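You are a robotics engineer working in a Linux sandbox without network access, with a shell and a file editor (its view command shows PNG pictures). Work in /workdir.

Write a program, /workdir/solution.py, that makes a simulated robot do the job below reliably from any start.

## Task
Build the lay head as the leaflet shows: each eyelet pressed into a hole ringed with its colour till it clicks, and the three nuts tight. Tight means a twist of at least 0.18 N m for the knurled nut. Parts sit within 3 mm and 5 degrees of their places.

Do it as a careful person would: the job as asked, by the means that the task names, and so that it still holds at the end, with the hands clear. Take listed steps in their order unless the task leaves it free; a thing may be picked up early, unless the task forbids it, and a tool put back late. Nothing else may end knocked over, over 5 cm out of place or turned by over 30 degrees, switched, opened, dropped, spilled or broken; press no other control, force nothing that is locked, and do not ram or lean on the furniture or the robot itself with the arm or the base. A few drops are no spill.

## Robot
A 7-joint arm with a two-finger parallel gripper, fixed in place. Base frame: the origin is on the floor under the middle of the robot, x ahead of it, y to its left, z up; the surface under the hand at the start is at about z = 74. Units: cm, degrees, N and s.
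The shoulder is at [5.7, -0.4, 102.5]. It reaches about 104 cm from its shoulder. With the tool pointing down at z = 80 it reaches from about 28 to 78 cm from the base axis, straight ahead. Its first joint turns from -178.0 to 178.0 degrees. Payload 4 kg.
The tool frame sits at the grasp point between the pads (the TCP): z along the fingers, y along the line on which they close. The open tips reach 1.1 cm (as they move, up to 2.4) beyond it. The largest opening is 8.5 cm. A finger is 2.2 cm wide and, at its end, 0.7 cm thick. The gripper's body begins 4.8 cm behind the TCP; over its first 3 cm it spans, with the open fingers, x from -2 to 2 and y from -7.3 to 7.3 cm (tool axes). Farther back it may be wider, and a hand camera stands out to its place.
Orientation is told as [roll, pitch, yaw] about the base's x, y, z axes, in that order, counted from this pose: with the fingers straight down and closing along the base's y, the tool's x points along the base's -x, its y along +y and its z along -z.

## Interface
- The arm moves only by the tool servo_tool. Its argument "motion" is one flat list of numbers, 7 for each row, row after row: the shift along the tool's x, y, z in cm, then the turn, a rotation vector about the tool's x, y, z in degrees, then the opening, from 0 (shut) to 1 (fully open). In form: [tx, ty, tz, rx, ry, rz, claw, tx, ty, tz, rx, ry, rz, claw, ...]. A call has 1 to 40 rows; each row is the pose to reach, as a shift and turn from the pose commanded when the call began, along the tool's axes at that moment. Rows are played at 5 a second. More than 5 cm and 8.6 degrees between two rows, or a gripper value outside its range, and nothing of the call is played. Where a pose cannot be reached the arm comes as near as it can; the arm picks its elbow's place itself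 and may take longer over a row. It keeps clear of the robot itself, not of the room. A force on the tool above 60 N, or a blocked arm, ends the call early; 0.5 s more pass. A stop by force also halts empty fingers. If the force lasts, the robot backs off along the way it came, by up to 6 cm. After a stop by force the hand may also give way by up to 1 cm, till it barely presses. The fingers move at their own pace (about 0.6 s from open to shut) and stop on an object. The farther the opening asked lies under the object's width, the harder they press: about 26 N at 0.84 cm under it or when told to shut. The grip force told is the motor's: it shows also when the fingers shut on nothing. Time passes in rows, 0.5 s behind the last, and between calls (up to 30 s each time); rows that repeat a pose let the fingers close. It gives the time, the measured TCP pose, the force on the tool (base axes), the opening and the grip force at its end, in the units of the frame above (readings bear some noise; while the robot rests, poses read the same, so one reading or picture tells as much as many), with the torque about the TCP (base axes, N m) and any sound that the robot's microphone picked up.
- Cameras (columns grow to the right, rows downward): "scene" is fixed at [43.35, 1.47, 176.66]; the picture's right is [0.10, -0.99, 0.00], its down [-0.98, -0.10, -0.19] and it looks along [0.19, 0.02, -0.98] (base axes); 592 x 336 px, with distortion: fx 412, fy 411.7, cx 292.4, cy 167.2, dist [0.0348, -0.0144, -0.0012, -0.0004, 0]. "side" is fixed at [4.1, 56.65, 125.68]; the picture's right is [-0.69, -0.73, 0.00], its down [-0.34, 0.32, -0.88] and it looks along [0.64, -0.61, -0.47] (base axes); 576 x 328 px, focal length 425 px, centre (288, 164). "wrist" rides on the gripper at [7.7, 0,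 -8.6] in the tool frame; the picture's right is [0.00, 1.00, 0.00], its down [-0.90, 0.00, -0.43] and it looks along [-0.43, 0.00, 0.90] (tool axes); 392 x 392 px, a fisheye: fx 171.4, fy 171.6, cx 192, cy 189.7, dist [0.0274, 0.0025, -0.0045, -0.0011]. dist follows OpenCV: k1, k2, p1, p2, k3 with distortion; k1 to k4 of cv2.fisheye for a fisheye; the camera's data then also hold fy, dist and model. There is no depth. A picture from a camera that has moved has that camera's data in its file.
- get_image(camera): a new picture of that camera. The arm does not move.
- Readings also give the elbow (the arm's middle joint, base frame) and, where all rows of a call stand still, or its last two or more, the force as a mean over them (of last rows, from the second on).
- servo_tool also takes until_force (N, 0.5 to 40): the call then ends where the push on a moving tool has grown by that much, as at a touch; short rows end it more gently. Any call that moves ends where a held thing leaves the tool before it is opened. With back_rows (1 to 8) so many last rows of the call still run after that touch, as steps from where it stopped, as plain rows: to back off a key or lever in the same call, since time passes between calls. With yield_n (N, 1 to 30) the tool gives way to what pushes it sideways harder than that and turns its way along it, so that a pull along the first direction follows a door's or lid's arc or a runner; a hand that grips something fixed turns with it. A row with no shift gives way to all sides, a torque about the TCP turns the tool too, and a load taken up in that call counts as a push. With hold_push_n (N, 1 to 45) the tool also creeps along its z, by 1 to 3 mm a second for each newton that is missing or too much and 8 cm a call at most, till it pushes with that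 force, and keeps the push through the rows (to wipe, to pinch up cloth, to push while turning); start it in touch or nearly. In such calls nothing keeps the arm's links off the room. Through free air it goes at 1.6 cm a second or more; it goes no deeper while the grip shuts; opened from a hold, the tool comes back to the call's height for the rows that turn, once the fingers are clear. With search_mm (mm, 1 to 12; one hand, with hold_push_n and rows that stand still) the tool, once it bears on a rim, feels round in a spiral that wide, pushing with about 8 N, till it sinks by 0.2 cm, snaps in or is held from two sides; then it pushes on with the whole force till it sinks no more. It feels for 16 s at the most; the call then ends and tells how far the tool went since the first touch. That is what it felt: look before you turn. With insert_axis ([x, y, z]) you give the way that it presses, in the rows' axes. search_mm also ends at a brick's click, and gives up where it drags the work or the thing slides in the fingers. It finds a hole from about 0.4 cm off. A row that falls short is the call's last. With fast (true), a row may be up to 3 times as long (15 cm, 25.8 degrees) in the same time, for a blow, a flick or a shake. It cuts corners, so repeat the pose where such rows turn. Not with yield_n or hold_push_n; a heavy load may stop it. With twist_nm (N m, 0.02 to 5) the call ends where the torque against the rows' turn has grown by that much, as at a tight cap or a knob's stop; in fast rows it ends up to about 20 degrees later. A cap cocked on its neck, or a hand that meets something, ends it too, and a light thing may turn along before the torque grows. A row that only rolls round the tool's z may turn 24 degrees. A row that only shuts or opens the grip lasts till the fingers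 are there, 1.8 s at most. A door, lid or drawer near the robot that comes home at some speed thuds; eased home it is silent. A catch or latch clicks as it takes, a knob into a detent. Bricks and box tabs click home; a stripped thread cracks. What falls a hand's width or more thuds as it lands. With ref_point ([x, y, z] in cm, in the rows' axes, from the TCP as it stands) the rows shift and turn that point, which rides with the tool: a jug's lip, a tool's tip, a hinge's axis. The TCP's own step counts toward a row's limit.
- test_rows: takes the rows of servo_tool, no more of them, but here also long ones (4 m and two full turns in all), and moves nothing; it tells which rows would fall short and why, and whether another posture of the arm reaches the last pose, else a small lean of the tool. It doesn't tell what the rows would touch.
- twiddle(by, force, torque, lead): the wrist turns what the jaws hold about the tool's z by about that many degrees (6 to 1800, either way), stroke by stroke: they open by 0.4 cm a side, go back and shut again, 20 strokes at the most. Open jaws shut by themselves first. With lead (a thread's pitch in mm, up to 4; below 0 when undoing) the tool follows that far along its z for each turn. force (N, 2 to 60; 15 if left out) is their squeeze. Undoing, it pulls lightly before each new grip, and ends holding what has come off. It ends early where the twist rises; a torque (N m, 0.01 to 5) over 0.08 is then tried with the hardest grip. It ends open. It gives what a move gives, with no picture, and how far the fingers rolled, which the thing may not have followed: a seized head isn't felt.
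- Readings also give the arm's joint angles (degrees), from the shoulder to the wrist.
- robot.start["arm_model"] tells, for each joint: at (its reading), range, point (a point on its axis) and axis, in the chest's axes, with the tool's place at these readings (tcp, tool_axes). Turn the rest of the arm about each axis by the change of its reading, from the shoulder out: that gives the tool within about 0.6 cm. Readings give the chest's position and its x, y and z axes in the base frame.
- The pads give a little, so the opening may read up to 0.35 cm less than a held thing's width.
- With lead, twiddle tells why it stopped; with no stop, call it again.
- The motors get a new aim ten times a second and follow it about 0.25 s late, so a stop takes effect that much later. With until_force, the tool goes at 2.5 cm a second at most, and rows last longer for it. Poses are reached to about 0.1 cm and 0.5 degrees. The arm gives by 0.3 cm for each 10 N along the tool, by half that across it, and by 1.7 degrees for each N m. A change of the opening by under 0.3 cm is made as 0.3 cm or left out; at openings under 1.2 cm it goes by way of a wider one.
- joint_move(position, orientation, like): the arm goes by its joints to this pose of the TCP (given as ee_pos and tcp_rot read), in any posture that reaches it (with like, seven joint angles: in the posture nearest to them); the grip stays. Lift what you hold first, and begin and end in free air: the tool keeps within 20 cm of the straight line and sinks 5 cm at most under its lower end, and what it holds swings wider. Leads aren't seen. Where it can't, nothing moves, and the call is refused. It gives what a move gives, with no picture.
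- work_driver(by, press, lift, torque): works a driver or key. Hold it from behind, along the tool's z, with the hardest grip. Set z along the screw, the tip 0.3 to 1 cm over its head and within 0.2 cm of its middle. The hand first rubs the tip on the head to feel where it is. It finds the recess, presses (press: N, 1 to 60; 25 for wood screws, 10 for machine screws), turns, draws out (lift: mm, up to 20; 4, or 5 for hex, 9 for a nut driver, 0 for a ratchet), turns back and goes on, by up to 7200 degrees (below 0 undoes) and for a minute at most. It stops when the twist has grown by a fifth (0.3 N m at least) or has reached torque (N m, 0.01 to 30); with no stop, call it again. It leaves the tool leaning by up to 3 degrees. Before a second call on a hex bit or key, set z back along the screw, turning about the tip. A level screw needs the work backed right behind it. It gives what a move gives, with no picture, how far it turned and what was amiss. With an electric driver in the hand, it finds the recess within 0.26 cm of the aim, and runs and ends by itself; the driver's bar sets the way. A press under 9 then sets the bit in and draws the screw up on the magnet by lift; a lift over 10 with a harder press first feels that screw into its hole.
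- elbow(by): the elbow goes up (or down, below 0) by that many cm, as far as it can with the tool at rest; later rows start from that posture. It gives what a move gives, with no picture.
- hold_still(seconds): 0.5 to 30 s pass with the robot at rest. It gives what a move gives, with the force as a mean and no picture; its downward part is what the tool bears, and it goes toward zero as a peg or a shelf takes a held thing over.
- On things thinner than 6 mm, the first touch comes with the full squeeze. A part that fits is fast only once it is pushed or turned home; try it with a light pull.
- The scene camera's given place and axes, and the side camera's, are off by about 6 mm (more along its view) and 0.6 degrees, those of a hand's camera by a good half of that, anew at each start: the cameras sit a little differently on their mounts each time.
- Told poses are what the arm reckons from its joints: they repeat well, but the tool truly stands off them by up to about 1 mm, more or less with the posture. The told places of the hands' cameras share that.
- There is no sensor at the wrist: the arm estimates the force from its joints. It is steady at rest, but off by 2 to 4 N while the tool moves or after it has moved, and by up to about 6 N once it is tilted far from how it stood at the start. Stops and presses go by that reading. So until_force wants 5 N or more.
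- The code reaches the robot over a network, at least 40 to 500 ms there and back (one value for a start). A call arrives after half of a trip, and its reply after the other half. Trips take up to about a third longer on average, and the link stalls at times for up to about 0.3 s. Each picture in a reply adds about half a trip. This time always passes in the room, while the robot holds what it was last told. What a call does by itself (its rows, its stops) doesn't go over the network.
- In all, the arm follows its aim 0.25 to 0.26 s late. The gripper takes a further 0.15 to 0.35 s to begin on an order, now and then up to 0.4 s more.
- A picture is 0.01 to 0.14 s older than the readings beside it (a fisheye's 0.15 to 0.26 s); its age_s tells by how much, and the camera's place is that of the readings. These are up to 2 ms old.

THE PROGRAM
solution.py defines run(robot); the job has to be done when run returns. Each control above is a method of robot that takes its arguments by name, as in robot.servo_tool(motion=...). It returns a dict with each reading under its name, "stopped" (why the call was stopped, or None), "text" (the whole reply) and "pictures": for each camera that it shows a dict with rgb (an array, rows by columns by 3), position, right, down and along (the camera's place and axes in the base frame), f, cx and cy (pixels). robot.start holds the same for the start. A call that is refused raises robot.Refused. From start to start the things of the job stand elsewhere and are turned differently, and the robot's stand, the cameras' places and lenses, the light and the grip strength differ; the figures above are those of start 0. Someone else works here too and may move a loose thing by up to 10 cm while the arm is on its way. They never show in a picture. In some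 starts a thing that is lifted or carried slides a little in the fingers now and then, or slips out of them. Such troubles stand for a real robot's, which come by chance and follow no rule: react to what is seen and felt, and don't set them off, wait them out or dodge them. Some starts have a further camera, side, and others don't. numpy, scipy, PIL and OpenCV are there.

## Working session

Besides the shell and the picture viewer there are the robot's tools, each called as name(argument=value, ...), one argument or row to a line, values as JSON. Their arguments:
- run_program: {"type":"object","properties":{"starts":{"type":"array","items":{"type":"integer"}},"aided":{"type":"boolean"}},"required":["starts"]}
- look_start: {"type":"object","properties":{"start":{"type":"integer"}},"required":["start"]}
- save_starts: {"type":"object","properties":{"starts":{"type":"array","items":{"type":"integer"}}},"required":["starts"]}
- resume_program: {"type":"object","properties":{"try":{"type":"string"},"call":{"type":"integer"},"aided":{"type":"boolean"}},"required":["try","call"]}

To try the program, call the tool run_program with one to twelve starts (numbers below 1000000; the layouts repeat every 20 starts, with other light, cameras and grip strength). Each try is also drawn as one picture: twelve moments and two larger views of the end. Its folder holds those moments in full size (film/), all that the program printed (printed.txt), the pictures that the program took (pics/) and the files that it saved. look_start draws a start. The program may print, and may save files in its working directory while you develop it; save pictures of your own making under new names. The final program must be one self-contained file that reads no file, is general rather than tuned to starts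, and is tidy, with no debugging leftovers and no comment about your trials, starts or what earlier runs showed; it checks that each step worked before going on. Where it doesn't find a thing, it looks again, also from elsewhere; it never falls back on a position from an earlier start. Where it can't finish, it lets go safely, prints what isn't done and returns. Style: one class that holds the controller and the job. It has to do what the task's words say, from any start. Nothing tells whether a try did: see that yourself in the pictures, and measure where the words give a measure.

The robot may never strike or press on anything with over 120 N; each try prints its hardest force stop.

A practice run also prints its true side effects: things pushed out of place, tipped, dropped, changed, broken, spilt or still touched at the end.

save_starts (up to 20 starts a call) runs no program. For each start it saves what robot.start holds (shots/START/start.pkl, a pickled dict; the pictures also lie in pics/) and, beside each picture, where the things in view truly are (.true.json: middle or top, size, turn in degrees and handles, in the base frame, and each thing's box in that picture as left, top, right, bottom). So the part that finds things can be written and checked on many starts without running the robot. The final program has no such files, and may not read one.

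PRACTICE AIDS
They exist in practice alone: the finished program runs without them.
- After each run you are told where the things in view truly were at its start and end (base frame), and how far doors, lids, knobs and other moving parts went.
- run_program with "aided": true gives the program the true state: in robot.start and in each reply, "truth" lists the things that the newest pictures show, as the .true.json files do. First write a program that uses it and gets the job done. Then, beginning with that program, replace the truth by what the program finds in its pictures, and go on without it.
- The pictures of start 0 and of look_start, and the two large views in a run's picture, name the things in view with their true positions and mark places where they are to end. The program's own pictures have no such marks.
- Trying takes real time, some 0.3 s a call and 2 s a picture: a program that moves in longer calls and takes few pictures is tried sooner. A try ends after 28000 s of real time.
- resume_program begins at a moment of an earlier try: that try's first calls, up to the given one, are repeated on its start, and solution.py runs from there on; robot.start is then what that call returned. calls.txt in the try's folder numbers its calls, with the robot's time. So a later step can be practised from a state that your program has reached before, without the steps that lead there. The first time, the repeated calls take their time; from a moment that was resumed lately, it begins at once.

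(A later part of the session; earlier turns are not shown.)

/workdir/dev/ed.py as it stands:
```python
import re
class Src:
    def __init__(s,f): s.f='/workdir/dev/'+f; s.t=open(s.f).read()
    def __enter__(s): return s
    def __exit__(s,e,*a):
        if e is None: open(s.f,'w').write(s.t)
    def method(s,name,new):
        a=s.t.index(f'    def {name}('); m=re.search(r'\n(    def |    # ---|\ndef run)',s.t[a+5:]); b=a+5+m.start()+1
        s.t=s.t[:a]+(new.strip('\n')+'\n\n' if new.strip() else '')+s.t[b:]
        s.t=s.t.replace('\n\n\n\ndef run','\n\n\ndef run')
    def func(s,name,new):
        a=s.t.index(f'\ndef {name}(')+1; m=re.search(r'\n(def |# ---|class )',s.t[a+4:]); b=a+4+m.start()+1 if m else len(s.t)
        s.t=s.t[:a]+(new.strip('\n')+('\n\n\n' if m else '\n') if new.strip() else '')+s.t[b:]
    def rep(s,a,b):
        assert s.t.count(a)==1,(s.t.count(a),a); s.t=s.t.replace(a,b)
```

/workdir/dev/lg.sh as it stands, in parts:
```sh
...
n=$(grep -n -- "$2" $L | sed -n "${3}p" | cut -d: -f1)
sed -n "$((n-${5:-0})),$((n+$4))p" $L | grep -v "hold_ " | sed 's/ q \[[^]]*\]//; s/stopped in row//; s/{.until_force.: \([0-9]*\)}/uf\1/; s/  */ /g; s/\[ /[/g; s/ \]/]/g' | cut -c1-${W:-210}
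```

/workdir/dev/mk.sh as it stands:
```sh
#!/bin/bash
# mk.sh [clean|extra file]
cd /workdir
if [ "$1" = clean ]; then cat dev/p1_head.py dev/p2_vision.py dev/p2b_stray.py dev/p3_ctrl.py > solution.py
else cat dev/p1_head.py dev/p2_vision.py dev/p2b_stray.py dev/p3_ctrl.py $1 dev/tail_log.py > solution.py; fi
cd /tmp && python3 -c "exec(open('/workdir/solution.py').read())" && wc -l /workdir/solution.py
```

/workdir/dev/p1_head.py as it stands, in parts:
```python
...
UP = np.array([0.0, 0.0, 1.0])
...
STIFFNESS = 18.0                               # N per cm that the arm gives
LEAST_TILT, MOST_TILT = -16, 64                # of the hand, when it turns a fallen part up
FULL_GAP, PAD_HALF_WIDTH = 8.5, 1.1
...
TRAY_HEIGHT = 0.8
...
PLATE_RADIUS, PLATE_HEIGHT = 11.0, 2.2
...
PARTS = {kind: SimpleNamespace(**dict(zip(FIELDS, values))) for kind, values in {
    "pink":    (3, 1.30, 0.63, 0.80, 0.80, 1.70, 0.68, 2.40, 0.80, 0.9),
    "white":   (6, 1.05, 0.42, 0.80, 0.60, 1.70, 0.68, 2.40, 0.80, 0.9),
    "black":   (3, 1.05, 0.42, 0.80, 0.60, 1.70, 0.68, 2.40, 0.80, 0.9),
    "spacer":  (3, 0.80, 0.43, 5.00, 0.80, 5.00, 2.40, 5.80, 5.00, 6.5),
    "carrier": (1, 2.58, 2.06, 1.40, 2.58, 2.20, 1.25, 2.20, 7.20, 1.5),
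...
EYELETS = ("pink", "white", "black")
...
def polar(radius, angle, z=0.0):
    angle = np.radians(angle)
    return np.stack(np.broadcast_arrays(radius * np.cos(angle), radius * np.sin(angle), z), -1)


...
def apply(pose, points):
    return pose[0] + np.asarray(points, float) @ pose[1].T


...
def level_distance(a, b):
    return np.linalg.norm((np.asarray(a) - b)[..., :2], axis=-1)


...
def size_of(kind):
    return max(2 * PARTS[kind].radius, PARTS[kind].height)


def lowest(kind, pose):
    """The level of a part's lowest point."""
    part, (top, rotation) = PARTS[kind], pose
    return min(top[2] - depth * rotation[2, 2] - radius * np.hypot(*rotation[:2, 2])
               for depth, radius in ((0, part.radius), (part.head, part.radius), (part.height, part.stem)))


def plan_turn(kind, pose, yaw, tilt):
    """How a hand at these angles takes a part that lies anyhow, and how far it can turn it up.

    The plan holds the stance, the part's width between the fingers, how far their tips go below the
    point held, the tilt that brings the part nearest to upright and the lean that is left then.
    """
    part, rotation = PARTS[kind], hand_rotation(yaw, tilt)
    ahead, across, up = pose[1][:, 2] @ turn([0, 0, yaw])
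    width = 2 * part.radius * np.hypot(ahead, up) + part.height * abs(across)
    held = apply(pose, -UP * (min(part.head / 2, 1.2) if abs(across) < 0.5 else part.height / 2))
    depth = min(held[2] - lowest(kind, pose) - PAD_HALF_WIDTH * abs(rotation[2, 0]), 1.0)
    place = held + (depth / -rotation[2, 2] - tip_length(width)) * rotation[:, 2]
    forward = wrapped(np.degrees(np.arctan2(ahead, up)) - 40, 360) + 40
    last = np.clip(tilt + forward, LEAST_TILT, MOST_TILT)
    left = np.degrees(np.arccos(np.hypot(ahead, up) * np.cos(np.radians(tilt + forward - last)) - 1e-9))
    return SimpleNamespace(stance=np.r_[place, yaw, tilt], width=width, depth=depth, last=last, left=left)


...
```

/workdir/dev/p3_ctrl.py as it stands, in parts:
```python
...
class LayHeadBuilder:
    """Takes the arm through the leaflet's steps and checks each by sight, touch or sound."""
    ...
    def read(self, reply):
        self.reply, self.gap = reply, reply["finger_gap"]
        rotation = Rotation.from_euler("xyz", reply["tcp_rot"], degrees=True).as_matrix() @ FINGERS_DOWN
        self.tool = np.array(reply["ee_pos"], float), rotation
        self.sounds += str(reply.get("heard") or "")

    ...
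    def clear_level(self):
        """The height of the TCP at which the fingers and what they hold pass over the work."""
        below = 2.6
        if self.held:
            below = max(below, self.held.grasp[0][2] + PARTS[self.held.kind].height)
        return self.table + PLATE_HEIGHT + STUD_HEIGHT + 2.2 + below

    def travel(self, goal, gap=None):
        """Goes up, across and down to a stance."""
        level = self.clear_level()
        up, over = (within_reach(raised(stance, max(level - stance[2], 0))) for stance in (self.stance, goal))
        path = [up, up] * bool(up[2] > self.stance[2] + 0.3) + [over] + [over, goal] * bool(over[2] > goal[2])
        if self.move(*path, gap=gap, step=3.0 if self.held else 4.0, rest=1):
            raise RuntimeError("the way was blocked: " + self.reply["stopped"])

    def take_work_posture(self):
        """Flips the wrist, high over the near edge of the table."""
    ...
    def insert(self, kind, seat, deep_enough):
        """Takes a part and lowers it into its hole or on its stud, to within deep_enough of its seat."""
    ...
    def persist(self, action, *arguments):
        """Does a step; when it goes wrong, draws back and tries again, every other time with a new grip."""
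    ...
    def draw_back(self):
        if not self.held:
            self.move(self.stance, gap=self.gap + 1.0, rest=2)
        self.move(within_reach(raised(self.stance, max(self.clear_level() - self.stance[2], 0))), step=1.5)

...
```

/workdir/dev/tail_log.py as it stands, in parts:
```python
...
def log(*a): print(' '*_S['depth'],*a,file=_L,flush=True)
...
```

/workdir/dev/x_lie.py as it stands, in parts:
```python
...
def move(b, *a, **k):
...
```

run_program(
  starts=[16,8],
  aided=true,
)

```text
start 16: the program ran to its end; ended at 3969 s after 1460 calls; force stops 0; side effects: none; picture: runs/025_start16/film.png
truly, at the start (base frame, cm): lay plate middle [62.0, 3.7, 78.4], turned -97.0 degrees; die carrier middle [77.1, -23.2, 75.1], turned -81.0 degrees; closing die middle [72.1, -36.6, 75.4], turned -58.0 degrees; long spacer middle [62.0, -13.5, 77.3], turned -90.0 degrees; long spacer middle [62.0, -20.0, 77.3], turned -90.0 degrees; long spacer middle [62.0, -26.5, 77.3], turned -90.0 degrees; pink eyelet middle [58.5, 34.8, 75.6], turned -90.0 degrees; pink eyelet middle [64.1, 40.2, 75.6], turned -90.0 degrees; pink eyelet middle [58.5, 24.0, 75.6], turned -90.0 degrees; black eyelet middle [64.1, 29.4, 75.6], turned -90.0 degrees; white eyelet middle [69.7, 34.8, 75.6], turned -90.0 degrees; white eyelet middle [58.5, 40.2, 75.6], turned -90.0 degrees; black eyelet middle [69.7, 24.0, 75.6], turned -90.0 degrees; white eyelet middle [58.5, 29.4, 75.6], turned -90.0 degrees; white eyelet middle [64.1, 34.8, 75.6], turned -90.0 degrees; black eyelet middle [69.7, 40.2, 75.6], turned -90.0 degrees
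truly, at the end (base frame, cm): lay plate middle [61.3, 3.6, 78.4], turned -101.0 degrees; die carrier middle [63.0, 3.3, 82.3], turned -101.0 degrees; closing die middle [61.3, 3.6, 83.4], turned 75.0 degrees; long spacer middle [67.6, 2.3, 78.7], turned -96.0 degrees; long spacer middle [59.2, 9.6, 78.7], turned -56.0 degrees; long spacer middle [57.1, -1.2, 78.7], turned -141.0 degrees; pink eyelet middle [58.0, 4.2, 76.2], turned -94.0 degrees; pink eyelet middle [62.4, 0.3, 76.2], turned -129.0 degrees; pink eyelet middle [63.6, 6.1, 76.2], turned -115.0 degrees; black eyelet middle [67.3, 10.3, 76.2], turned -89.0 degrees; white eyelet middle [69.0, -1.1, 76.2], turned -174.0 degrees; white eyelet middle [55.7, 10.6, 76.2], turned -119.0 degrees; black eyelet middle [52.5, 5.3, 76.2], turned -109.0 degrees; white eyelet middle [70.2, 4.9, 76.2], turned -106.0 degrees; white eyelet middle [53.4, -0.8, 76.2], turned -124.0 degrees; black eyelet middle [64.2, -5.0, 76.2], turned -131.0 degrees
Trying again: test drop
Trying again: test drop
Trying again: test drop
Trying again: test drop
Trying again: test drop
Trying again: the nut does not stand up
Trying again: test drop
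Trying again: test drop
Trying again: the nut does not stand up
Trying again: test drop
The lay head is built.

start 8: the program ran to its end; ended at 2044 s after 919 calls; force stops 0; side effects: head nut0 on the floor; picture: runs/025_start8/film.png
truly, at the start (base frame, cm): lay plate middle [64.6, 4.5, 78.4], turned -113.0 degrees; die carrier middle [75.2, -19.3, 75.1], turned -101.0 degrees; closing die middle [72.0, -33.7, 75.4], turned -61.0 degrees; long spacer middle [62.0, -13.5, 77.3], turned -90.0 degrees; long spacer middle [62.0, -20.0, 77.3], turned -90.0 degrees; long spacer middle [62.0, -26.5, 77.3], turned -90.0 degrees; pink eyelet middle [58.5, 34.8, 75.6], turned -90.0 degrees; pink eyelet middle [64.1, 40.2, 75.6], turned -90.0 degrees; pink eyelet middle [58.5, 24.0, 75.6], turned -90.0 degrees; black eyelet middle [64.1, 29.4, 75.6], turned -90.0 degrees; white eyelet middle [69.7, 34.8, 75.6], turned -90.0 degrees; white eyelet middle [58.5, 40.2, 75.6], turned -90.0 degrees; black eyelet middle [69.7, 24.0, 75.6], turned -90.0 degrees; white eyelet middle [58.5, 29.4, 75.6], turned -90.0 degrees; white eyelet middle [64.1, 34.8, 75.6], turned -90.0 degrees; black eyelet middle [69.7, 40.2, 75.6], turned -90.0 degrees
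truly, at the end (base frame, cm): lay plate middle [64.5, 4.4, 78.4], turned -113.0 degrees; die carrier middle [66.0, 3.8, 82.3], turned -113.0 degrees; closing die middle [72.0, -33.7, 75.4], turned -61.0 degrees; long spacer middle [70.5, 1.9, 78.7], turned -38.0 degrees; long spacer middle [63.7, 10.8, 78.7], turned -57.0 degrees; long spacer middle [59.4, 0.6, 78.7], turned -96.0 degrees; pink eyelet middle [61.4, 5.7, 76.2], turned -110.0 degrees; pink eyelet middle [64.9, 1.0, 76.2], turned -125.0 degrees; pink eyelet middle [67.2, 6.4, 76.2], turned -120.0 degrees; black eyelet middle [71.7, 9.8, 76.2], turned -99.0 degrees; white eyelet middle [71.1, -1.8, 76.2], turned 180.0 degrees; white eyelet middle [60.4, 12.4, 76.2], turned -125.0 degrees; black eyelet middle [56.2, 7.9, 76.2], turned -109.0 degrees; white eyelet middle [73.5, 3.9, 76.2], turned -115.0 degrees; white eyelet middle [55.9, 1.8, 76.2], turned -121.0 degrees; black eyelet middle [65.6, -4.5, 76.2], turned -124.0 degrees
Trying again: test drop
Trying again: test drop
Trying again: test drop
Trying again: test drop
Trying again: test drop
Trying again: the part slipped out of the fingers
Trying again: the fingers met something beside the nut
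Stopping: no nut is to be seen
Not fitted: 1 x nut, 1 x die
```

```bash
cd /workdir; python3 dev/sum.py 25_16 | cut -c1-130; echo; python3 dev/sum.py 25_8 | cut -c1-130
```

```text
L826 DROP spacer [65.15 -5.35 89.96] first view 63
   v63-65 found [61.3 -5.4 77. ] lean 89 | truth d [ 0.1 -0.1  0.1] tilt 90
      plan {stance=[ 61.22 -7.09 78.67 -74.11 -16. ],width=3.44,depth=0.55,last=64.00,left=24.90}
   v66-68 found [40.6  3.4 76.5] lean 0 | truth d [-0.1  0.1  0. ] tilt 180
L972 DROP spacer [59.3   9.65 88.5 ] first view 78
   v78-80 found [59.3  9.6 78.8] lean 0 | no truth
L1066 DROP spacer [ 59.16 -12.39  89.93] first view 87
   v87-92 found [ 63.8 -17.   75.7] lean 90 | truth d [ 0.  -0.   0.2] tilt 90
      plan {stance=[ 65.62 -16.9 77.5 2.39 -16. ],width=1.73,depth=0.52,last=64.00,left=9.82}
   v93-95 found [39.   2.8 76.5] lean 0 | truth d [0. 0. 0.] tilt 0
L1205 DROP carrier [ 74.09 -20.96  87.91] first view 102
   v102-104 found [ 76.1 -23.8  75.2] lean 0 | truth d [-1.6 -0.1  0.1] tilt 0
L1297 DROP nut [60.22 -9.7  88.25] first view 111
   v111-116 found [ 59.1 -20.6  75.8] lean 179 | no truth
      plan {stance=[ 59.65 -20.56 77.29 8.76 -16. ],width=2.80,depth=0.39,last=64.00,left=100.25}
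   v117-122 found [35.8 11.3 75. ] lean 179 | no truth
      plan {stance=[ 36.28 11.03 76.45 -27.28 -16. ],width=2.78,depth=0.39,last=64.00,left=99.32}
   v123-125 found [36.3  4.4 75.3] lean 61 | no truth
      plan {stance=[ 36.1 4.35 76.81 158.56 8. ],width=3.32,depth=1.00,last=64.00,left=18.83}
   v126-128 found [38.6  6.9 75.1] lean 179 | no truth
      plan {stance=[ 38.64 6.4 76.54 -83.99 -16. ],width=2.80,depth=0.39,last=64.00,left=99.49}
   v129-134 found [41.4 10.9 75. ] lean 178 | no truth
      plan {stance=[ 41.94 10.77 76.45 -18.86 -16. ],width=2.78,depth=0.41,last=64.00,left=98.45}
   v135-140 found [39.8 10.2 75.3] lean 60 | no truth
      plan {stance=[39.77 10.68 76.84 90.18 -8. ],width=2.83,depth=1.00,last=52.21,left=1.40}
      L1569 v140 ('the nut does not stand up')
   v141-143 found [39.4  2.1 75.1] lean 0 | no truth
L1683 DROP nut [59.34  9.62 86.79] first view 152
   v152-154 found [59.3  9.6 83.8] lean 0 | no truth
L1794 DROP nut [56.89 -6.83 88.31] first view 161
   v193-210 found [ 52.6 -28.3  75.5] lean 93 | no truth
      plan {stance=[ 52.1 -28.92 76.68 -128.43 -16. ],width=2.83,depth=1.00,last=64.00,left=13.39}
   v211-213 found [38.5  7.4 75.1] lean 179 | no truth
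      plan {stance=[ 38.53 6.9 76.53 -83.13 -16. ],width=2.81,depth=0.40,last=64.00,left=99.09}
   v214-219 found [31.8  8.7 74.9] lean 179 | no truth
      plan {stance=[ 32.24 8.41 76.39 -35.37 -16. ],width=2.79,depth=0.40,last=64.00,left=99.02}
   v220-225 found [38.5  7.7 75.5] lean 91 | no truth
      plan {stance=[ 38.28 8.45 76.7 111.22 -16. ],width=2.83,depth=1.00,last=64.00,left=11.01}
   v226-228 found [39.5  7.2 75.1] lean 179 | no truth
      plan {stance=[ 39.63 6.71 76.55 -77.85 -16. ],width=2.78,depth=0.40,last=64.00,left=98.87}
   v229-234 found [40.4 11.5 75. ] lean 179 | no truth
      plan {stance=[ 40.84 11.14 76.46 -41.56 -16. ],width=2.78,depth=0.40,last=64.00,left=98.99}
      L2245 v234 ('the nut does not stand up')
   v235-240 found [36.5  7.1 75.4] lean 90 | no truth
      plan {stance=[ 36.27 7.8 76.64 99. -16. ],width=3.41,depth=1.00,last=64.00,left=25.49}
   v241-243 found [38.2  2.3 75.1] lean 0 | no truth
L2407 DROP die [ 68.63 -25.    88.96] first view 250
   v250-255 found [ 58.4 -39.9  75.9] lean 93 | truth d [ 0.  -0.1 -0.1] tilt 90
      plan {stance=[ 58.63 -40.17 77.08 -54.94 -8. ],width=4.12,depth=1.00,last=64.00,left=15.63}
   v256-258 found [39.3  2.6 75.4] lean 0 | no truth
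50

L833 DROP spacer [ 61.94 -13.43  89.89] first view 63
   v63-65 found [ 62.  -13.5  77.3] lean 0 | truth d [-0.  0. -0.] tilt 0
L937 DROP spacer [63.78 10.77 88.43] first view 74
   v74-76 found [63.7 10.8 78.6] lean 0 | truth d [ 0.  -0.  -0.1] tilt 0
L1030 DROP spacer [59.3   0.55 89.79] first view 83
   v83-85 found [61.2 -0.5 77. ] lean 90 | truth d [-0.1 -0.   0.1] tilt 90
      plan {stance=[ 62.95 -0.05 78.8 16.71 -16. ],width=1.73,depth=0.52,last=64.00,left=9.70}
   v86-88 found [42.4  2.8 76.4] lean 0 | truth d [-0.1  0.  -0.1] tilt 0
L1159 DROP carrier [ 71.57 -13.84  87.98] first view 95
   v95-97 found [ 73.5 -18.5  75.1] lean 0 | truth d [-1.6  0.3 -0. ] tilt 0
L1251 DROP nut [60.92 -8.6  88.19] first view 104
      L1356 v112 ('the part slipped out of the fingers')
   v113-115 found [ 59.3 -20.5  75.9] lean 178 | no truth
      plan {stance=[ 59.29 -19.98 77.3 86.96 -16. ],width=2.78,depth=0.41,last=64.00,left=98.28}
      L1386 v115 ('the fingers met something beside the nut')
   v116-118 found [ 59.3 -20.6  75.8] lean 179 | no truth
      plan {stance=[ 59.73 -20.31 77.23 26.91 -16. ],width=2.80,depth=0.39,last=64.00,left=99.46}
   v119-121 found [41.4  5.5 75. ] lean 0 | no truth
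      L1701 v176 LookupError('no nut is to be seen')
raise LookupError(f"no {kind} is to be seen")
LookupError: no nut is to be seen
      L1710 v176 LookupError('no nut is to be seen')
raise LookupError(f"no {kind} is to be seen")
LookupError: no nut is to be seen
      L1725 v176 LookupError('no nut is to be seen')
raise LookupError(f"no {kind} is to be seen")
LookupError: no nut is to be seen
27
```

```bash
cd /workdir; n=$(grep -n "> turn_up {kind=nut" runs/025_start16/short.log | head -2 | tail -1 | cut -d: -f1); sed -n "$n,$((n+26))p" runs/025_start16/short.log | grep -v hold_ | sed 's/ q \[[^]]*\]//; s/stopped in row//; s/{.until_force.: \([0-9]*\)}/uf\1/; s/  */ /g; s/\[ /[/g; s/ \]/]/g' | cut -c1-190; echo; sed -n 1251,1356p runs/025_start8/short.log | grep -v "hold_\|PIC" | grep -n "DROP\|heard\|locate\|spot\|left the\|find " | sed 's/ q \[[^]]*\]//; s/  */ /g' | cut -c1-260; sed -n 1245,1251p runs/025_start8/short.log | sed 's/ q \[[^]]*\]//; s/  */ /g' | cut -c1-260
```

```text
 > turn_up {kind=nut,pose=P([35.81 11.27 73.91],[179.7 0. 1.]),sightings=1} 
 < turning_plan {stance=[36.28 11.03 76.45 -27.28 -16.],width=2.78,depth=0.39,last=64.00,left=99.32}
 #708 servo 1385.6 [36.26 10.99 87.52] [0.2, 16.1, -27.1] e [-0.02 -0.04 -0.01] F [0.8, 2.9, 2.2] Mz 0.15 g 3.63 0.1 
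 #709 servo 1386.6 [36.28 10.99 86.54] [0.1, 16.0, -27.2] e [0. -0.04 0.01] F [0.3, 1.8, 3.5] Mz 0.13 g 3.63 0.0 
 #710 servo 1390.4 [36.2 11.07 79.44] [0.1, 16.1, -27.2] e [-0.08 0.04 -0.01] F [-0.7, 1.5, 0.7] Mz 0.08 g 3.63 0.1 uf10 
 #711 servo 1393.7 [36.22 11.01 76.51] [0.1, 16.0, -27.2] e [-0.06 -0.02 0.56] F [-0.9, 2.9, 2.7] Mz 0.2 g 3.63 0.0 uf6 12: TOUCH 
 #712 servo 1394.7 [36.24 11.01 76.62] [0.2, 16.0, -27.2] e [-0.04 -0.02 0.01] F [0.0, 3.2, 2.2] Mz 0.11 g 3.63 0.1 
 #713 servo 1396.8 [36.23 11. 76.62] [0.2, 16.0, -27.2] e [-0.05 -0.03 0.01] F [0.19, 3.15, 2.4] Mz 0.08 g 2.73 27.7 
 > lift nut P([-0.27 0.04 2.74],[-22.1 -5.6 151.3]) 
 #714 servo 1398.5 [36.24 11.03 79.11] [0.2, 16.0, -27.2] e [-0.04 -0. 0.] F [-0.5, 1.6, 1.8] Mz -0.08 g 2.69 28.0 
 > set_down 64.00 
 #715 servo 1401.8 [38.36 4.54 89.85] [-0.2, 15.9, -68.1] e [-0.03 -0.01 0.03] F [0.5, 1.0, 2.0] Mz 0.12 g 2.69 27.2 
 #716 servo 1405.2 [38.38 4.59 89.79] [-0.2, -63.9, -67.8] e [-0.01 0.04 -0.03] F [-1.8, 2.7, 2.3] Mz 0.27 g 2.69 27.9 
 #717 servo 1410.5 [38.42 4.6 78.36] [-0.2, -63.9, -67.8] e [0.03 0.05 -0.] F [-0.3, 2.1, 2.9] Mz 0.19 g 2.69 27.9 uf12 
 #718 servo 1412.2 [38.42 4.52 77.98] [-0.3, -63.3, -67.8] e [0.03 -0.03 3.62] F [0.2, 3.7, -0.3] Mz 0.08 g 2.69 28.3 uf6 5: TOUCH 
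 > release 
 > ease 
 #719 servo 1414.1 [38.42 4.52 78.01] [-0.4, -63.5, -67.7] e [0.03 -0.03 0.03] F [0.89, 3.2, 2.65] Mz -0.23 g 3.8 0.1 
 #720 servo 1415.5 [38.38 4.6 80.12] [-0.5, -63.9, -67.6] e [-0.01 0.05 0.04] F [0.7, 3.7, 2.3] Mz -0.23 g 3.8 0.1 
 #721 servo 1417.3 [38.32 4.54 89.81] [-0.5, -63.8, -67.6] e [-0.07 -0.01 -0.01] F [0.9, 4.1, 2.3] Mz -0.36 g 3.84 0.1 
 #722 servo 1420.5 [38.43 4.56 89.83] [0.2, 0.1, -67.8] e [0.04 0.01 0.01] F [-0.6, 2.3, 3.2] Mz -0.11 g 3.8 0.0 
 > take_work_posture 
 #723 joint 1424.8 [44.04 8.05 106.] [0.2, 0.2, -0.3] e F [-0.2, 1.3, 1.4] Mz -0.23 g 3.8 0.0 {'position': [44, 8, 106], 'orientation': [0, 0, 0], 'like': [-35, 50, -80, 85, -130, -90, -40]}
 > locate nut P([6.4 0. 7.95],[0. 0. 0.]) [[39.41 2.15 76.99]] 
 > look_round [39.41 2.15 76.99] 
 #724 servo 1428.8 [40.03 4.97 87.56] [0.0, 11.9, -101.0] e [0.03 -0.12 0.03] F [2.4, 1.7, 2.4] Mz 0.19 g 8.53 0.1 

1: DROP nut [60.92 -8.6 88.19] first view 104
10: > locate nut P([6.4 0. 7.95],[0. 0. 0.]) [[60.92 -8.6 88.19]] 
12: #621 servo 1051.5 [ 61.22 -11.64 87.56] [-0.2, 12.2, 96.1] e [-0.02 -0.06 0.07] F [2.0, -0.1, -2.5] Mz -0.16 g 8.52 0.2 {'heard': 'thud'}
16: > spot nut P([6.4 0. 7.95],[0. 0. 0.]) 
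17: < find fit(P([ 57.75 -20.65 76.93],[0. 0. 0.]),q=0.82,n=0)
23: < spot [fit(P([ 57.77 -20.63 76.94],[0. 0. 0.]),q=0.82,n=0),view]
68: > spot nut P([-3.2 5.54 7.95],[0. 0. 0.]) 
69: < find fit(P([ 56.98 -25.5 76.93],[0. 0. 0.]),q=0.93,n=0)
75: < spot [fit(P([ 56.93 -25.49 76.93],[0. 0. 0.]),q=0.85,n=0),view]
87: #673 servo 1323.1 [ 57.03 -25.52 88.32] [0.2, 0.2, -24.6] e [ -6.71 -36.29 0.01] F [0.9, -1.3, -1.2] Mz 0.0 g 0.0 18.7 stopped in row 4: the held thing left the tool; the commanded pose is now the measured one 
 #615 servo 1040.2 [ 55.14 -14.93 78.13] [0.1, 0.0, -15.1] e [-0.05 0. -0.05] F [1.1, -0.5, -0.4] Mz -0.09 g 4.05 0.1 {'until_force': 6} 
 #616 servo 1042.0 [ 55.15 -14.93 78.13] [0.0, 0.0, -15.1] e [-0.04 0. -0.05] F [1.11, -0.96, -0.24] Mz -0.1 g 2.69 27.3 
 > lift nut P([-0.04 0. 1.2 ],[ 23.5 178.5 0. ]) 
 #617 servo 1043.7 [ 55.17 -14.89 80.63] [0.1, 0.0, -15.1] e [-0.02 0.04 -0.05] F [1.2, 0.0, -3.6] Mz -0.12 g 2.69 27.9 
 > line_up P([6.4 0. 7.95],[0. 0. 0.]) 
 #618 servo 1045.9 [60.92 -8.6 88.19] [0.3, 0.1, 1.8] e [ 0.06 0.04 -0.05] F [1.8, 0.7, -0.4] Mz -0.13 g 3.32 0.0 {'heard': 'thud, thud'}
 DROP nut [60.92 -8.6 88.19] first view 104
```

```bash
cd /workdir; cat > /tmp/sd.py <<'EOF'
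import re,glob,sys
for f in sys.argv[1:]:
    L=open(glob.glob(f'/workdir/runs/{f}*/short.log')[0]).read().split('\n'); kind=None
    for i,l in enumerate(L):
        s=l.strip()
        if s.startswith('> lift'): kind=s.split()[2]
        if s.startswith('> set_down'):
            for j in range(i+1,i+9):
                if L[j].strip().startswith('> release'):
                    m=re.search(r'servo \S+ \[(.*?)\] \[(.*?)\] e \[(.*?)\] F \[(.*?)\].* q \[(.*?)\]',L[j-1])
                    print(f,kind,s[11:],'z',m[1].split()[2],'early',round(float(m[3].split()[2])-2,2),'pitch',m[2].split(',')[1],'F',m[4],'q',' '.join(m[5].split())); break
EOF
python3 /tmp/sd.py 025_start16 025_start8 | cut -c1-150; python3 /tmp/sd.py 021_start0 | cut -c1-110 | head -24
```

```text
025_start16 spacer 64.00 z 79.04 early 0.33 pitch  -64.2 F 0.1, 2.8, 2.2 q 52 59 1 116 -122 -66 -176
025_start16 spacer 64.00 z 78.59 early -0.05 pitch  -64.2 F 1.0, 3.6, 2.4 q 57 60 6 119 -124 -60 -176
025_start16 nut 64.00 z 78.06 early 1.69 pitch  -63.8 F 1.6, 0.4, 3.6 q 59 61 8 118 -127 -60 -174
025_start16 nut 64.00 z 77.98 early 1.62 pitch  -63.3 F 0.2, 3.7, -0.3 q 62 61 10 118 -128 -57 -172
025_start16 nut 64.00 z 77.98 early 2.02 pitch  -63.4 F -1.1, 2.0, 2.3 q 60 61 12 120 -126 -55 -174
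025_start16 nut 64.00 z 78.13 early 1.8 pitch  -63.9 F -0.1, 3.9, 2.4 q 60 61 8 118 -127 -59 -174
025_start16 nut 64.00 z 77.9 early 1.65 pitch  -62.9 F 0.7, 2.1, 4.0 q 61 60 10 118 -128 -57 -172
025_start16 nut 52.21 z 76.33 early 0.14 pitch  -52.2 F 0.5, 2.1, 3.7 q 52 55 7 124 -120 -48 -175
025_start16 nut 64.00 z 78.07 early 1.65 pitch  -63.8 F -0.7, 3.0, 4.2 q 60 61 11 119 -126 -56 -173
025_start16 nut 64.00 z 78.02 early 1.7 pitch  -63.6 F -0.9, 4.5, 1.9 q 60 61 9 118 -128 -58 -173
025_start16 nut 64.00 z 77.95 early 1.58 pitch  -63.1 F -1.6, 3.8, 0.7 q 62 60 11 118 -129 -57 -172
025_start16 nut 64.00 z 78.1 early 1.92 pitch  -63.9 F 0.1, 3.5, 2.8 q 59 61 10 119 -125 -57 -175
025_start16 nut 64.00 z 78.01 early 1.65 pitch  -63.4 F -0.8, 2.5, 2.9 q 62 61 11 118 -128 -56 -172
025_start16 nut 64.00 z 78.02 early 1.57 pitch  -63.4 F -0.8, 3.2, 4.5 q 61 61 10 118 -128 -57 -172
025_start16 nut 64.00 z 78.04 early 1.75 pitch  -63.7 F -0.8, 3.8, 2.9 q 61 61 12 120 -127 -55 -173
025_start16 die 64.00 z 77.89 early 1.44 pitch  -62.8 F -1.4, 4.1, 2.9 q 63 61 18 121 -128 -50 -170
025_start8 spacer 64.00 z 78.7 early -0.02 pitch  -63.5 F 4.4, 2.2, -0.2 q 50 60 1 116 -119 -65 -175
025_start8 nut 64.00 z 78.06 early 1.71 pitch  -63.8 F 5.7, 1.2, -1.9 q 50 61 0 114 -120 -67 -175
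021_start0 pink 64.00 z 78.03 early 1.67 pitch  -63.6 F 1.2, 0.6, -1.4 q 53 60 2 115 -122 -65 -175
021_start0 pink 48.89 z 76.4 early 0.29 pitch  -48.9 F 2.2, 0.9, -1.5 q 42 53 -2 122 -114 -52 -175
021_start0 white 64.00 z 77.98 early 1.9 pitch  -63.3 F 3.2, 1.5, 1.6 q 53 60 2 116 -122 -64 -175
021_start0 white 64.00 z 77.93 early 1.85 pitch  -63.2 F 1.7, 1.7, -0.2 q 53 60 4 117 -121 -62 -175
021_start0 white 53.92 z 76.3 early 0.26 pitch  -54.0 F 1.9, 1.0, -0.7 q 47 56 1 120 -117 -55 -176
021_start0 white 51.43 z 76.35 early 0.11 pitch  -51.5 F 1.3, 1.0, -0.3 q 45 54 -1 121 -115 -54 -175
021_start0 white -15.12 z 76.8 early -0.35 pitch  15.3 F 2.1, -0.1, -0.6 q -31 61 -61 106 -128 -67 -49
021_start0 white 64.00 z 77.96 early 1.91 pitch  -63.3 F 1.2, 1.2, -0.9 q 54 60 2 116 -122 -63 -175
```

```bash
cd /workdir; cat > /tmp/e4.py <<'EOF'
import sys; sys.path.insert(0,'/workdir/dev')
from ed import Src
with Src('p1_head.py') as s:
    s.rep("LEAST_TILT, MOST_TILT = -16, 64                # of the hand, when it turns a fallen part up",
          "LEAST_TILT, MOST_TILT = -16, 54                # of the hand close to the table; 10 more over a tall part")
    s.rep("np.clip(tilt + forward, LEAST_TILT, MOST_TILT)","np.clip(tilt + forward, LEAST_TILT, MOST_TILT + 10 * (part.height > 4))")
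EOF
python3 /tmp/e4.py
cat > dev/x_nut.py <<'EOF'


_sp = LayHeadBuilder.search_points
LayHeadBuilder.search_points = lambda b: _sp(b)[:5]


def run(robot):
    b = LayHeadBuilder(robot)
    b.take_work_posture()
    b.persist(b.prepare)
    rng = np.random.default_rng(int(b.plate[0][0] * 1000))
    for kind, count in (('nut', 6),):
        seat = (polar(6.4, 0, PARTS[kind].seat), np.eye(3))
        for n in range(count):
            b.persist(b.take, kind, seat)
            x, y = rng.uniform(45, 48), rng.uniform(-8, 8)
            yaw = rng.choice([-1, 1]) * rng.uniform(55, 100)
            b.travel(np.array([x, y, b.clear_level(), yaw, 0]))
            b.move(np.array([x, y, b.table + 7, yaw, rng.uniform(15, 35)]), step=1.0, rest=1)
            b.held = None
            b.move(b.stance, gap=5, rest=2)
            b.left_at = b.tool[0]
            log('DROP', kind, b.tool[0], 'first view', _S['n'])
            b.draw_back()
EOF
dev/mk.sh dev/x_nut.py
```

```text
1543 /workdir/solution.py
```

run_program(
  starts=[16,8],
)

```text
start 16: the program ran to its end; ended at 450 s after 206 calls; force stops 0; side effects: none; picture: runs/026_start16/film.png
truly, at the start (base frame, cm): lay plate middle [62.0, 3.7, 78.4], turned -97.0 degrees; die carrier middle [77.1, -23.2, 75.1], turned -81.0 degrees; closing die middle [72.1, -36.6, 75.4], turned -58.0 degrees; long spacer middle [62.0, -13.5, 77.3], turned -90.0 degrees; long spacer middle [62.0, -20.0, 77.3], turned -90.0 degrees; long spacer middle [62.0, -26.5, 77.3], turned -90.0 degrees; pink eyelet middle [58.5, 34.8, 75.6], turned -90.0 degrees; pink eyelet middle [64.1, 40.2, 75.6], turned -90.0 degrees; pink eyelet middle [58.5, 24.0, 75.6], turned -90.0 degrees; black eyelet middle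 [64.1, 29.4, 75.6], turned -90.0 degrees; white eyelet middle [69.7, 34.8, 75.6], turned -90.0 degrees; white eyelet middle [58.5, 40.2, 75.6], turned -90.0 degrees; black eyelet middle [69.7, 24.0, 75.6], turned -90.0 degrees; white eyelet middle [58.5, 29.4, 75.6], turned -90.0 degrees; white eyelet middle [64.1, 34.8, 75.6], turned -90.0 degrees; black eyelet middle [69.7, 40.2, 75.6], turned -90.0 degrees
truly, at the end (base frame, cm): lay plate middle [62.1, 3.7, 78.4], turned -97.0 degrees; die carrier middle [77.1, -23.2, 75.1], turned -81.0 degrees; closing die middle [72.1, -36.6, 75.4], turned -58.0 degrees; long spacer middle [62.0, -13.5, 77.3], turned -90.0 degrees; long spacer middle [62.0, -20.0, 77.3], turned -90.0 degrees; long spacer middle [62.0, -26.5, 77.3], turned -90.0 degrees; pink eyelet middle [58.5, 34.8, 75.6], turned -90.0 degrees; pink eyelet middle [64.1, 40.2, 75.6], turned -90.0 degrees; pink eyelet middle [58.5, 24.0, 75.6], turned -90.0 degrees; black eyelet middle [64.1, 29.4, 75.6], turned -90.0 degrees; white eyelet middle [69.7, 34.8, 75.6], turned -90.0 degrees; white eyelet middle [58.5, 40.2, 75.6], turned -90.0 degrees; black eyelet middle [69.7, 24.0, 75.6], turned -90.0 degrees; white eyelet middle [58.5, 29.4, 75.6], turned -90.0 degrees; white eyelet middle [64.1, 34.8, 75.6], turned -90.0 degrees; black eyelet middle [69.7, 40.2, 75.6], turned -90.0 degrees
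Trying again: the nut is not where it was seen
Trying again: the fingers met something beside the nut
Trying again: the fingers met something beside the nut
Trying again: the fingers met something beside the nut
Trying again: the fingers met something beside the nut
Trying again: the fingers met something beside the nut
Trying again: the fingers met something beside the nut
CRASH RuntimeError('the fingers met something beside the nut')

start 8: the program ran to its end; ended at 574 s after 280 calls; force stops 0; side effects: head plate is still touched; picture: runs/026_start8/film.png
truly, at the start (base frame, cm): lay plate middle [64.6, 4.5, 78.4], turned -113.0 degrees; die carrier middle [75.2, -19.3, 75.1], turned -101.0 degrees; closing die middle [72.0, -33.7, 75.4], turned -61.0 degrees; long spacer middle [62.0, -13.5, 77.3], turned -90.0 degrees; long spacer middle [62.0, -20.0, 77.3], turned -90.0 degrees; long spacer middle [62.0, -26.5, 77.3], turned -90.0 degrees; pink eyelet middle [58.5, 34.8, 75.6], turned -90.0 degrees; pink eyelet middle [64.1, 40.2, 75.6], turned -90.0 degrees; pink eyelet middle [58.5, 24.0, 75.6], turned -90.0 degrees; black eyelet middle [64.1, 29.4, 75.6], turned -90.0 degrees; white eyelet middle [69.7, 34.8, 75.6], turned -90.0 degrees; white eyelet middle [58.5, 40.2, 75.6], turned -90.0 degrees; black eyelet middle [69.7, 24.0, 75.6], turned -90.0 degrees; white eyelet middle [58.5, 29.4, 75.6], turned -90.0 degrees; white eyelet middle [64.1, 34.8, 75.6], turned -90.0 degrees; black eyelet middle [69.7, 40.2, 75.6], turned -90.0 degrees
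truly, at the end (base frame, cm): lay plate middle [64.6, 4.4, 78.4], turned -113.0 degrees; die carrier middle [75.2, -19.3, 75.1], turned -101.0 degrees; closing die middle [72.0, -33.7, 75.4], turned -61.0 degrees; long spacer middle [62.0, -13.5, 77.3], turned -90.0 degrees; long spacer middle [62.0, -20.0, 77.3], turned -90.0 degrees; long spacer middle [62.0, -26.5, 77.3], turned -90.0 degrees; pink eyelet middle [58.5, 34.8, 75.6], turned -90.0 degrees; pink eyelet middle [64.1, 40.2, 75.6], turned -90.0 degrees; pink eyelet middle [58.5, 24.0, 75.6], turned -90.0 degrees; black eyelet middle [64.1, 29.4, 75.6], turned -90.0 degrees; white eyelet middle [69.7, 34.8, 75.6], turned -90.0 degrees; white eyelet middle [58.5, 40.2, 75.6], turned -90.0 degrees; black eyelet middle [69.7, 24.0, 75.6], turned -90.0 degrees; white eyelet middle [58.5, 29.4, 75.6], turned -90.0 degrees; white eyelet middle [64.1, 34.8, 75.6], turned -90.0 degrees; black eyelet middle [69.7, 40.2, 75.6], turned -90.0 degrees
Trying again: the fingers met something beside the nut
Trying again: the fingers met something beside the nut
Trying again: the fingers met something beside the nut
Trying again: the fingers met something beside the nut
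Trying again: the fingers met something beside the nut
Trying again: the fingers met something beside the nut
Trying again: the fingers met something beside the nut
CRASH RuntimeError('the fingers met something beside the nut')
```

```bash
cd /workdir; for r in 026_start16 026_start8; do grep -h "DROP\|PIC\|< locate\|< turning_plan\|! take\|TOUCH\|< close_in" runs/$r/short.log | awk '/PIC/{p=$3;next}{print p,$0}' | sed 's/ q \[[^]]*\]//; s/stopped in row//; s/{.until_force.: \([0-9]*\)}/uf\1/; s/  */ /g; s/\[ /[/g; s/ \]/]/g; s/RuntimeError//' | cut -c1-140 | tail -n +2 | head -34; echo; done
```

```text
v014 < close_in [57.27 -14.52 78.24 -15. -0.]
v014 DROP nut [45.41 0.2 81.] first view 15
v020 < locate {kind=nut,pose=P([54.47 -1.21 76.29],[0. 0. 0.]),sightings=1}
v022 ! take ('the nut is not where it was seen')
v025 < locate {kind=nut,pose=P([54.48 -1.2 76.28],[0. 0. 0.]),sightings=1}
v027 < close_in [54.51 -1.19 77.52 0. -0.]
v027 #105 servo 221.2 [54.48 -1.2 78.44] [0.0, 0.1, 0.1] e [-0.03 -0.01 0.92] F [0.9, 0.8, 3.3] Mz 0.16 g 3.97 0.4 uf6 5: TOUCH 
v027 ! take ('the fingers met something beside the nut')
v030 < locate {kind=nut,pose=P([54.47 -1.19 76.26],[0. 0. 0.]),sightings=1}
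v032 < close_in [54.51 -1.23 77.5 -45. -0.]
v032 #125 servo 261.1 [54.52 -1.2 78.45] [0.2, 0.0, -45.1] e [0.01 0.03 0.95] F [1.9, 1.5, 2.3] Mz 0.16 g 3.99 0.3 uf6 5: TOUCH 
v032 ! take ('the fingers met something beside the nut')
v035 < locate {kind=nut,pose=P([54.27 -1.38 76.85],[16.2 -19.8 -0.7]),sightings=1}
v035 < turning_plan {stance=[54.31 -1.39 77.53 46.36 12.],width=2.89,depth=1.00,last=-13.43,left=3.16}
v035 #140 servo 296.9 [54.28 -1.34 78.67] [-0.1, -12.0, 46.4] e [-0.03 0.05 1.64] F [1.9, 2.1, 2.2] Mz 0.19 g 3.8 0.8 uf6 9: TOUCH 
v035 ! take ('the fingers met something beside the nut')
v038 < locate {kind=nut,pose=P([54.47 -1.19 76.27],[0. 0. 0.]),sightings=1}
v038 < turning_plan {stance=[54.49 -0.42 76.66 -91.41 36.],width=2.78,depth=0.83,last=36.00,left=0.00}
v038 #156 servo 333.5 [54.5 -0.42 78.69] [0.1, -35.8, -91.5] e [0.01 -0. 2.53] F [-1.5, 2.5, 3.3] Mz 0.33 g 3.72 0.2 uf6 6: TOUCH 
v038 ! take ('the fingers met something beside the nut')
v041 < locate {kind=nut,pose=P([54.5 -1.24 76.26],[0. 0. 0.]),sightings=1}
v041 < turning_plan {stance=[54.5 -1.24 76.93 16.53 0.],width=2.78,depth=1.00,last=0.00,left=0.00}
v041 #172 servo 370.9 [54.44 -1.25 78.51] [-0.2, 0.0, 16.7] e [-0.06 -0.01 2.08] F [-0.5, 2.7, 2.2] Mz 0.15 g 3.67 0.1 uf6 7: TOUCH 
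v041 ! take ('the fingers met something beside the nut')
v044 < locate {kind=nut,pose=P([54.51 -1.22 76.27],[0. 0. 0.]),sightings=1}
v044 < turning_plan {stance=[54.53 -0.44 76.66 -91.44 36.],width=2.78,depth=0.83,last=36.00,left=0.00}
v044 #188 servo 407.9 [54.56 -0.44 78.72] [0.2, -36.1, -91.5] e [0.03 0. 2.56] F [-0.6, 2.1, 1.2] Mz 0.34 g 3.72 0.2 uf6 6: TOUCH 
v044 ! take ('the fingers met something beside the nut')
v047 < locate {kind=nut,pose=P([54.51 -1.24 76.29],[0. 0. 0.]),sightings=1}
v047 < turning_plan {stance=[54.53 -0.47 76.68 -91.47 36.],width=2.78,depth=0.83,last=36.00,left=0.00}
v047 #205 servo 449.1 [54.59 -0.4 78.71] [-0.1, -35.8, -91.5] e [0.06 0.07 2.53] F [-1.2, 3.8, 1.2] Mz 0.42 g 3.67 0.0 uf6 6: TOUCH 
v047 ! take ('the fingers met something beside the nut')

v014 < close_in [55.23 -14.94 78.17 -15. -0.]
v014 DROP nut [46.27 -7.96 81.02] first view 15
v017 < locate {kind=nut,pose=P([48.53 -12.03 75.47],[69.4 65. -8.1]),sightings=1}
v017 < turning_plan {stance=[48.34 -11.78 76.78 -51.8 -16.],width=2.79,depth=1.00,last=54.00,left=24.97}
v017 #73 servo 141.3 [48.31 -11.81 76.46] [-0.1, 15.9, -51.9] e [-0.03 -0.03 0.18] F [-0.9, -0.6, 2.7] Mz -0.04 g 3.64 0.1 uf6 12: TOUCH 
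v017 #80 servo 158.9 [42.16 3.82 76.37] [-0.3, -54.1, -67.6] e [-0.03 -0.02 1.97] F [3.7, 1.5, -0.9] Mz -0.69 g 2.64 28.0 uf6 13: TOUCH 
v020 < locate {kind=nut,pose=P([42.86 3.33 76.1],[0. 0. -0.]),sightings=1}
v022 < close_in [42.87 3.35 77.34 5. -0.]
v022 DROP nut [47.51 2.52 80.99] first view 23
v028 < locate {kind=nut,pose=P([55.96 1.81 76.21],[0. 0. 0.]),sightings=1}
v030 < close_in [55.99 1.84 77.46 0. -0.]
v030 #137 servo 266.7 [55.97 1.77 78.44] [-0.3, 0.0, -0.2] e [-0.02 -0.07 0.98] F [1.0, 0.0, 1.5] Mz -0.11 g 3.96 0.0 uf6 5: TOUCH 
v030 ! take ('the fingers met something beside the nut')
v033 < locate {kind=nut,pose=P([55.97 1.82 76.2],[0. 0. 0.]),sightings=1}
v035 < close_in [55.99 1.82 77.44 -50. -0.]
v035 #157 servo 305.5 [56.03 1.77 78.41] [0.1, -0.1, -50.3] e [0.04 -0.05 0.97] F [1.4, -0.7, 1.5] Mz -0.05 g 4.0 0.7 uf6 5: TOUCH 
v035 ! take ('the fingers met something beside the nut')
v041 < locate {kind=nut,pose=P([56.06 8.13 76.75],[-14.5 -21. 1.2]),sightings=1}
v041 < turning_plan {stance=[56.22 8.02 77.48 141.23 -4.],width=2.85,depth=1.00,last=21.45,left=1.98}
v041 #182 servo 369.4 [56.3 8.06 78.55] [0.0, 4.3, 141.2] e [0.08 0.04 1.57] F [1.2, -0.3, 2.3] Mz -0.12 g 3.72 0.0 uf6 9: TOUCH 
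v041 ! take ('the fingers met something beside the nut')
v044 < locate {kind=nut,pose=P([56.28 7.95 76.19],[0. 0. 0.]),sightings=1}
v046 < close_in [56.29 8. 77.44 50. -0.]
v046 #203 servo 409.8 [56.31 8.02 78.43] [-0.1, 0.1, 49.8] e [0.02 0.02 0.99] F [3.3, -0.4, 0.5] Mz -0.04 g 4.05 0.2 uf6 5: TOUCH 
v046 ! take ('the fingers met something beside the nut')
v052 < locate {kind=nut,pose=P([55.94 1.82 76.22],[0. 0. 0.]),sightings=1}
v054 < close_in [55.66 1.59 77.62 40. 10.]
v054 #232 servo 471.3 [55.65 1.52 78.56] [-0.1, -10.0, 40.0] e [-0.01 -0.07 0.94] F [2.4, 0.9, 1.3] Mz 0.0 g 4.05 0.0 uf6 5: TOUCH 
v054 ! take ('the fingers met something beside the nut')
v057 < locate {kind=nut,pose=P([55.76 2.03 76.73],[-19.1 -17.8 -0.2]),sightings=1}
v057 < turning_plan {stance=[55.94 2.23 77.29 -87.66 20.],width=3.28,depth=1.00,last=-0.42,left=16.59}
v057 #247 servo 502.9 [55.95 2.18 78.63] [0.2, -20.2, -88.0] e [0.01 -0.05 1.84] F [2.4, -0.4, 0.3] Mz -0.23 g 4.17 0.1 uf6 8: TOUCH 
v057 ! take ('the fingers met something beside the nut')
v060 < locate {kind=nut,pose=P([55.97 1.74 76.18],[0. 0. 0.]),sightings=1}
```

```bash
cd /workdir; cat > /tmp/e5.py <<'EOF'
import sys; sys.path.insert(0,'/workdir/dev')
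from ed import Src
with Src('p2b_stray.py') as s:
    s.func('is_supported','''
def is_supported(kind, pose, plate, known):
    """Whether a part in this pose rests on the table, a tray, the plate or a broad known thing."""
    middle = apply(pose, -PARTS[kind].height / 2 * UP)
    if level_distance(middle, plate) < PLATE_RADIUS - 1 and middle[2] < plate[2] + 0.4 - 0.8 * (kind in EYELETS):
        return False
    levels = [top[2] for top, radius, _ in [(plate, PLATE_RADIUS, PLATE_HEIGHT), *known]
              if radius > 1 and level_distance(top, middle) < radius + size_of(kind) / 2]
    return lowest(kind, pose) < max([plate[2] - PLATE_HEIGHT + TRAY_HEIGHT, *levels]) + 0.6
''')
EOF
python3 /tmp/e5.py; sed -i 's/rng.uniform(45, 48), rng.uniform(-8, 8)/rng.uniform(44, 46), rng.uniform(-8, 8)/' dev/x_nut.py; dev/mk.sh dev/x_nut.py
```

```text
1545 /workdir/solution.py
```

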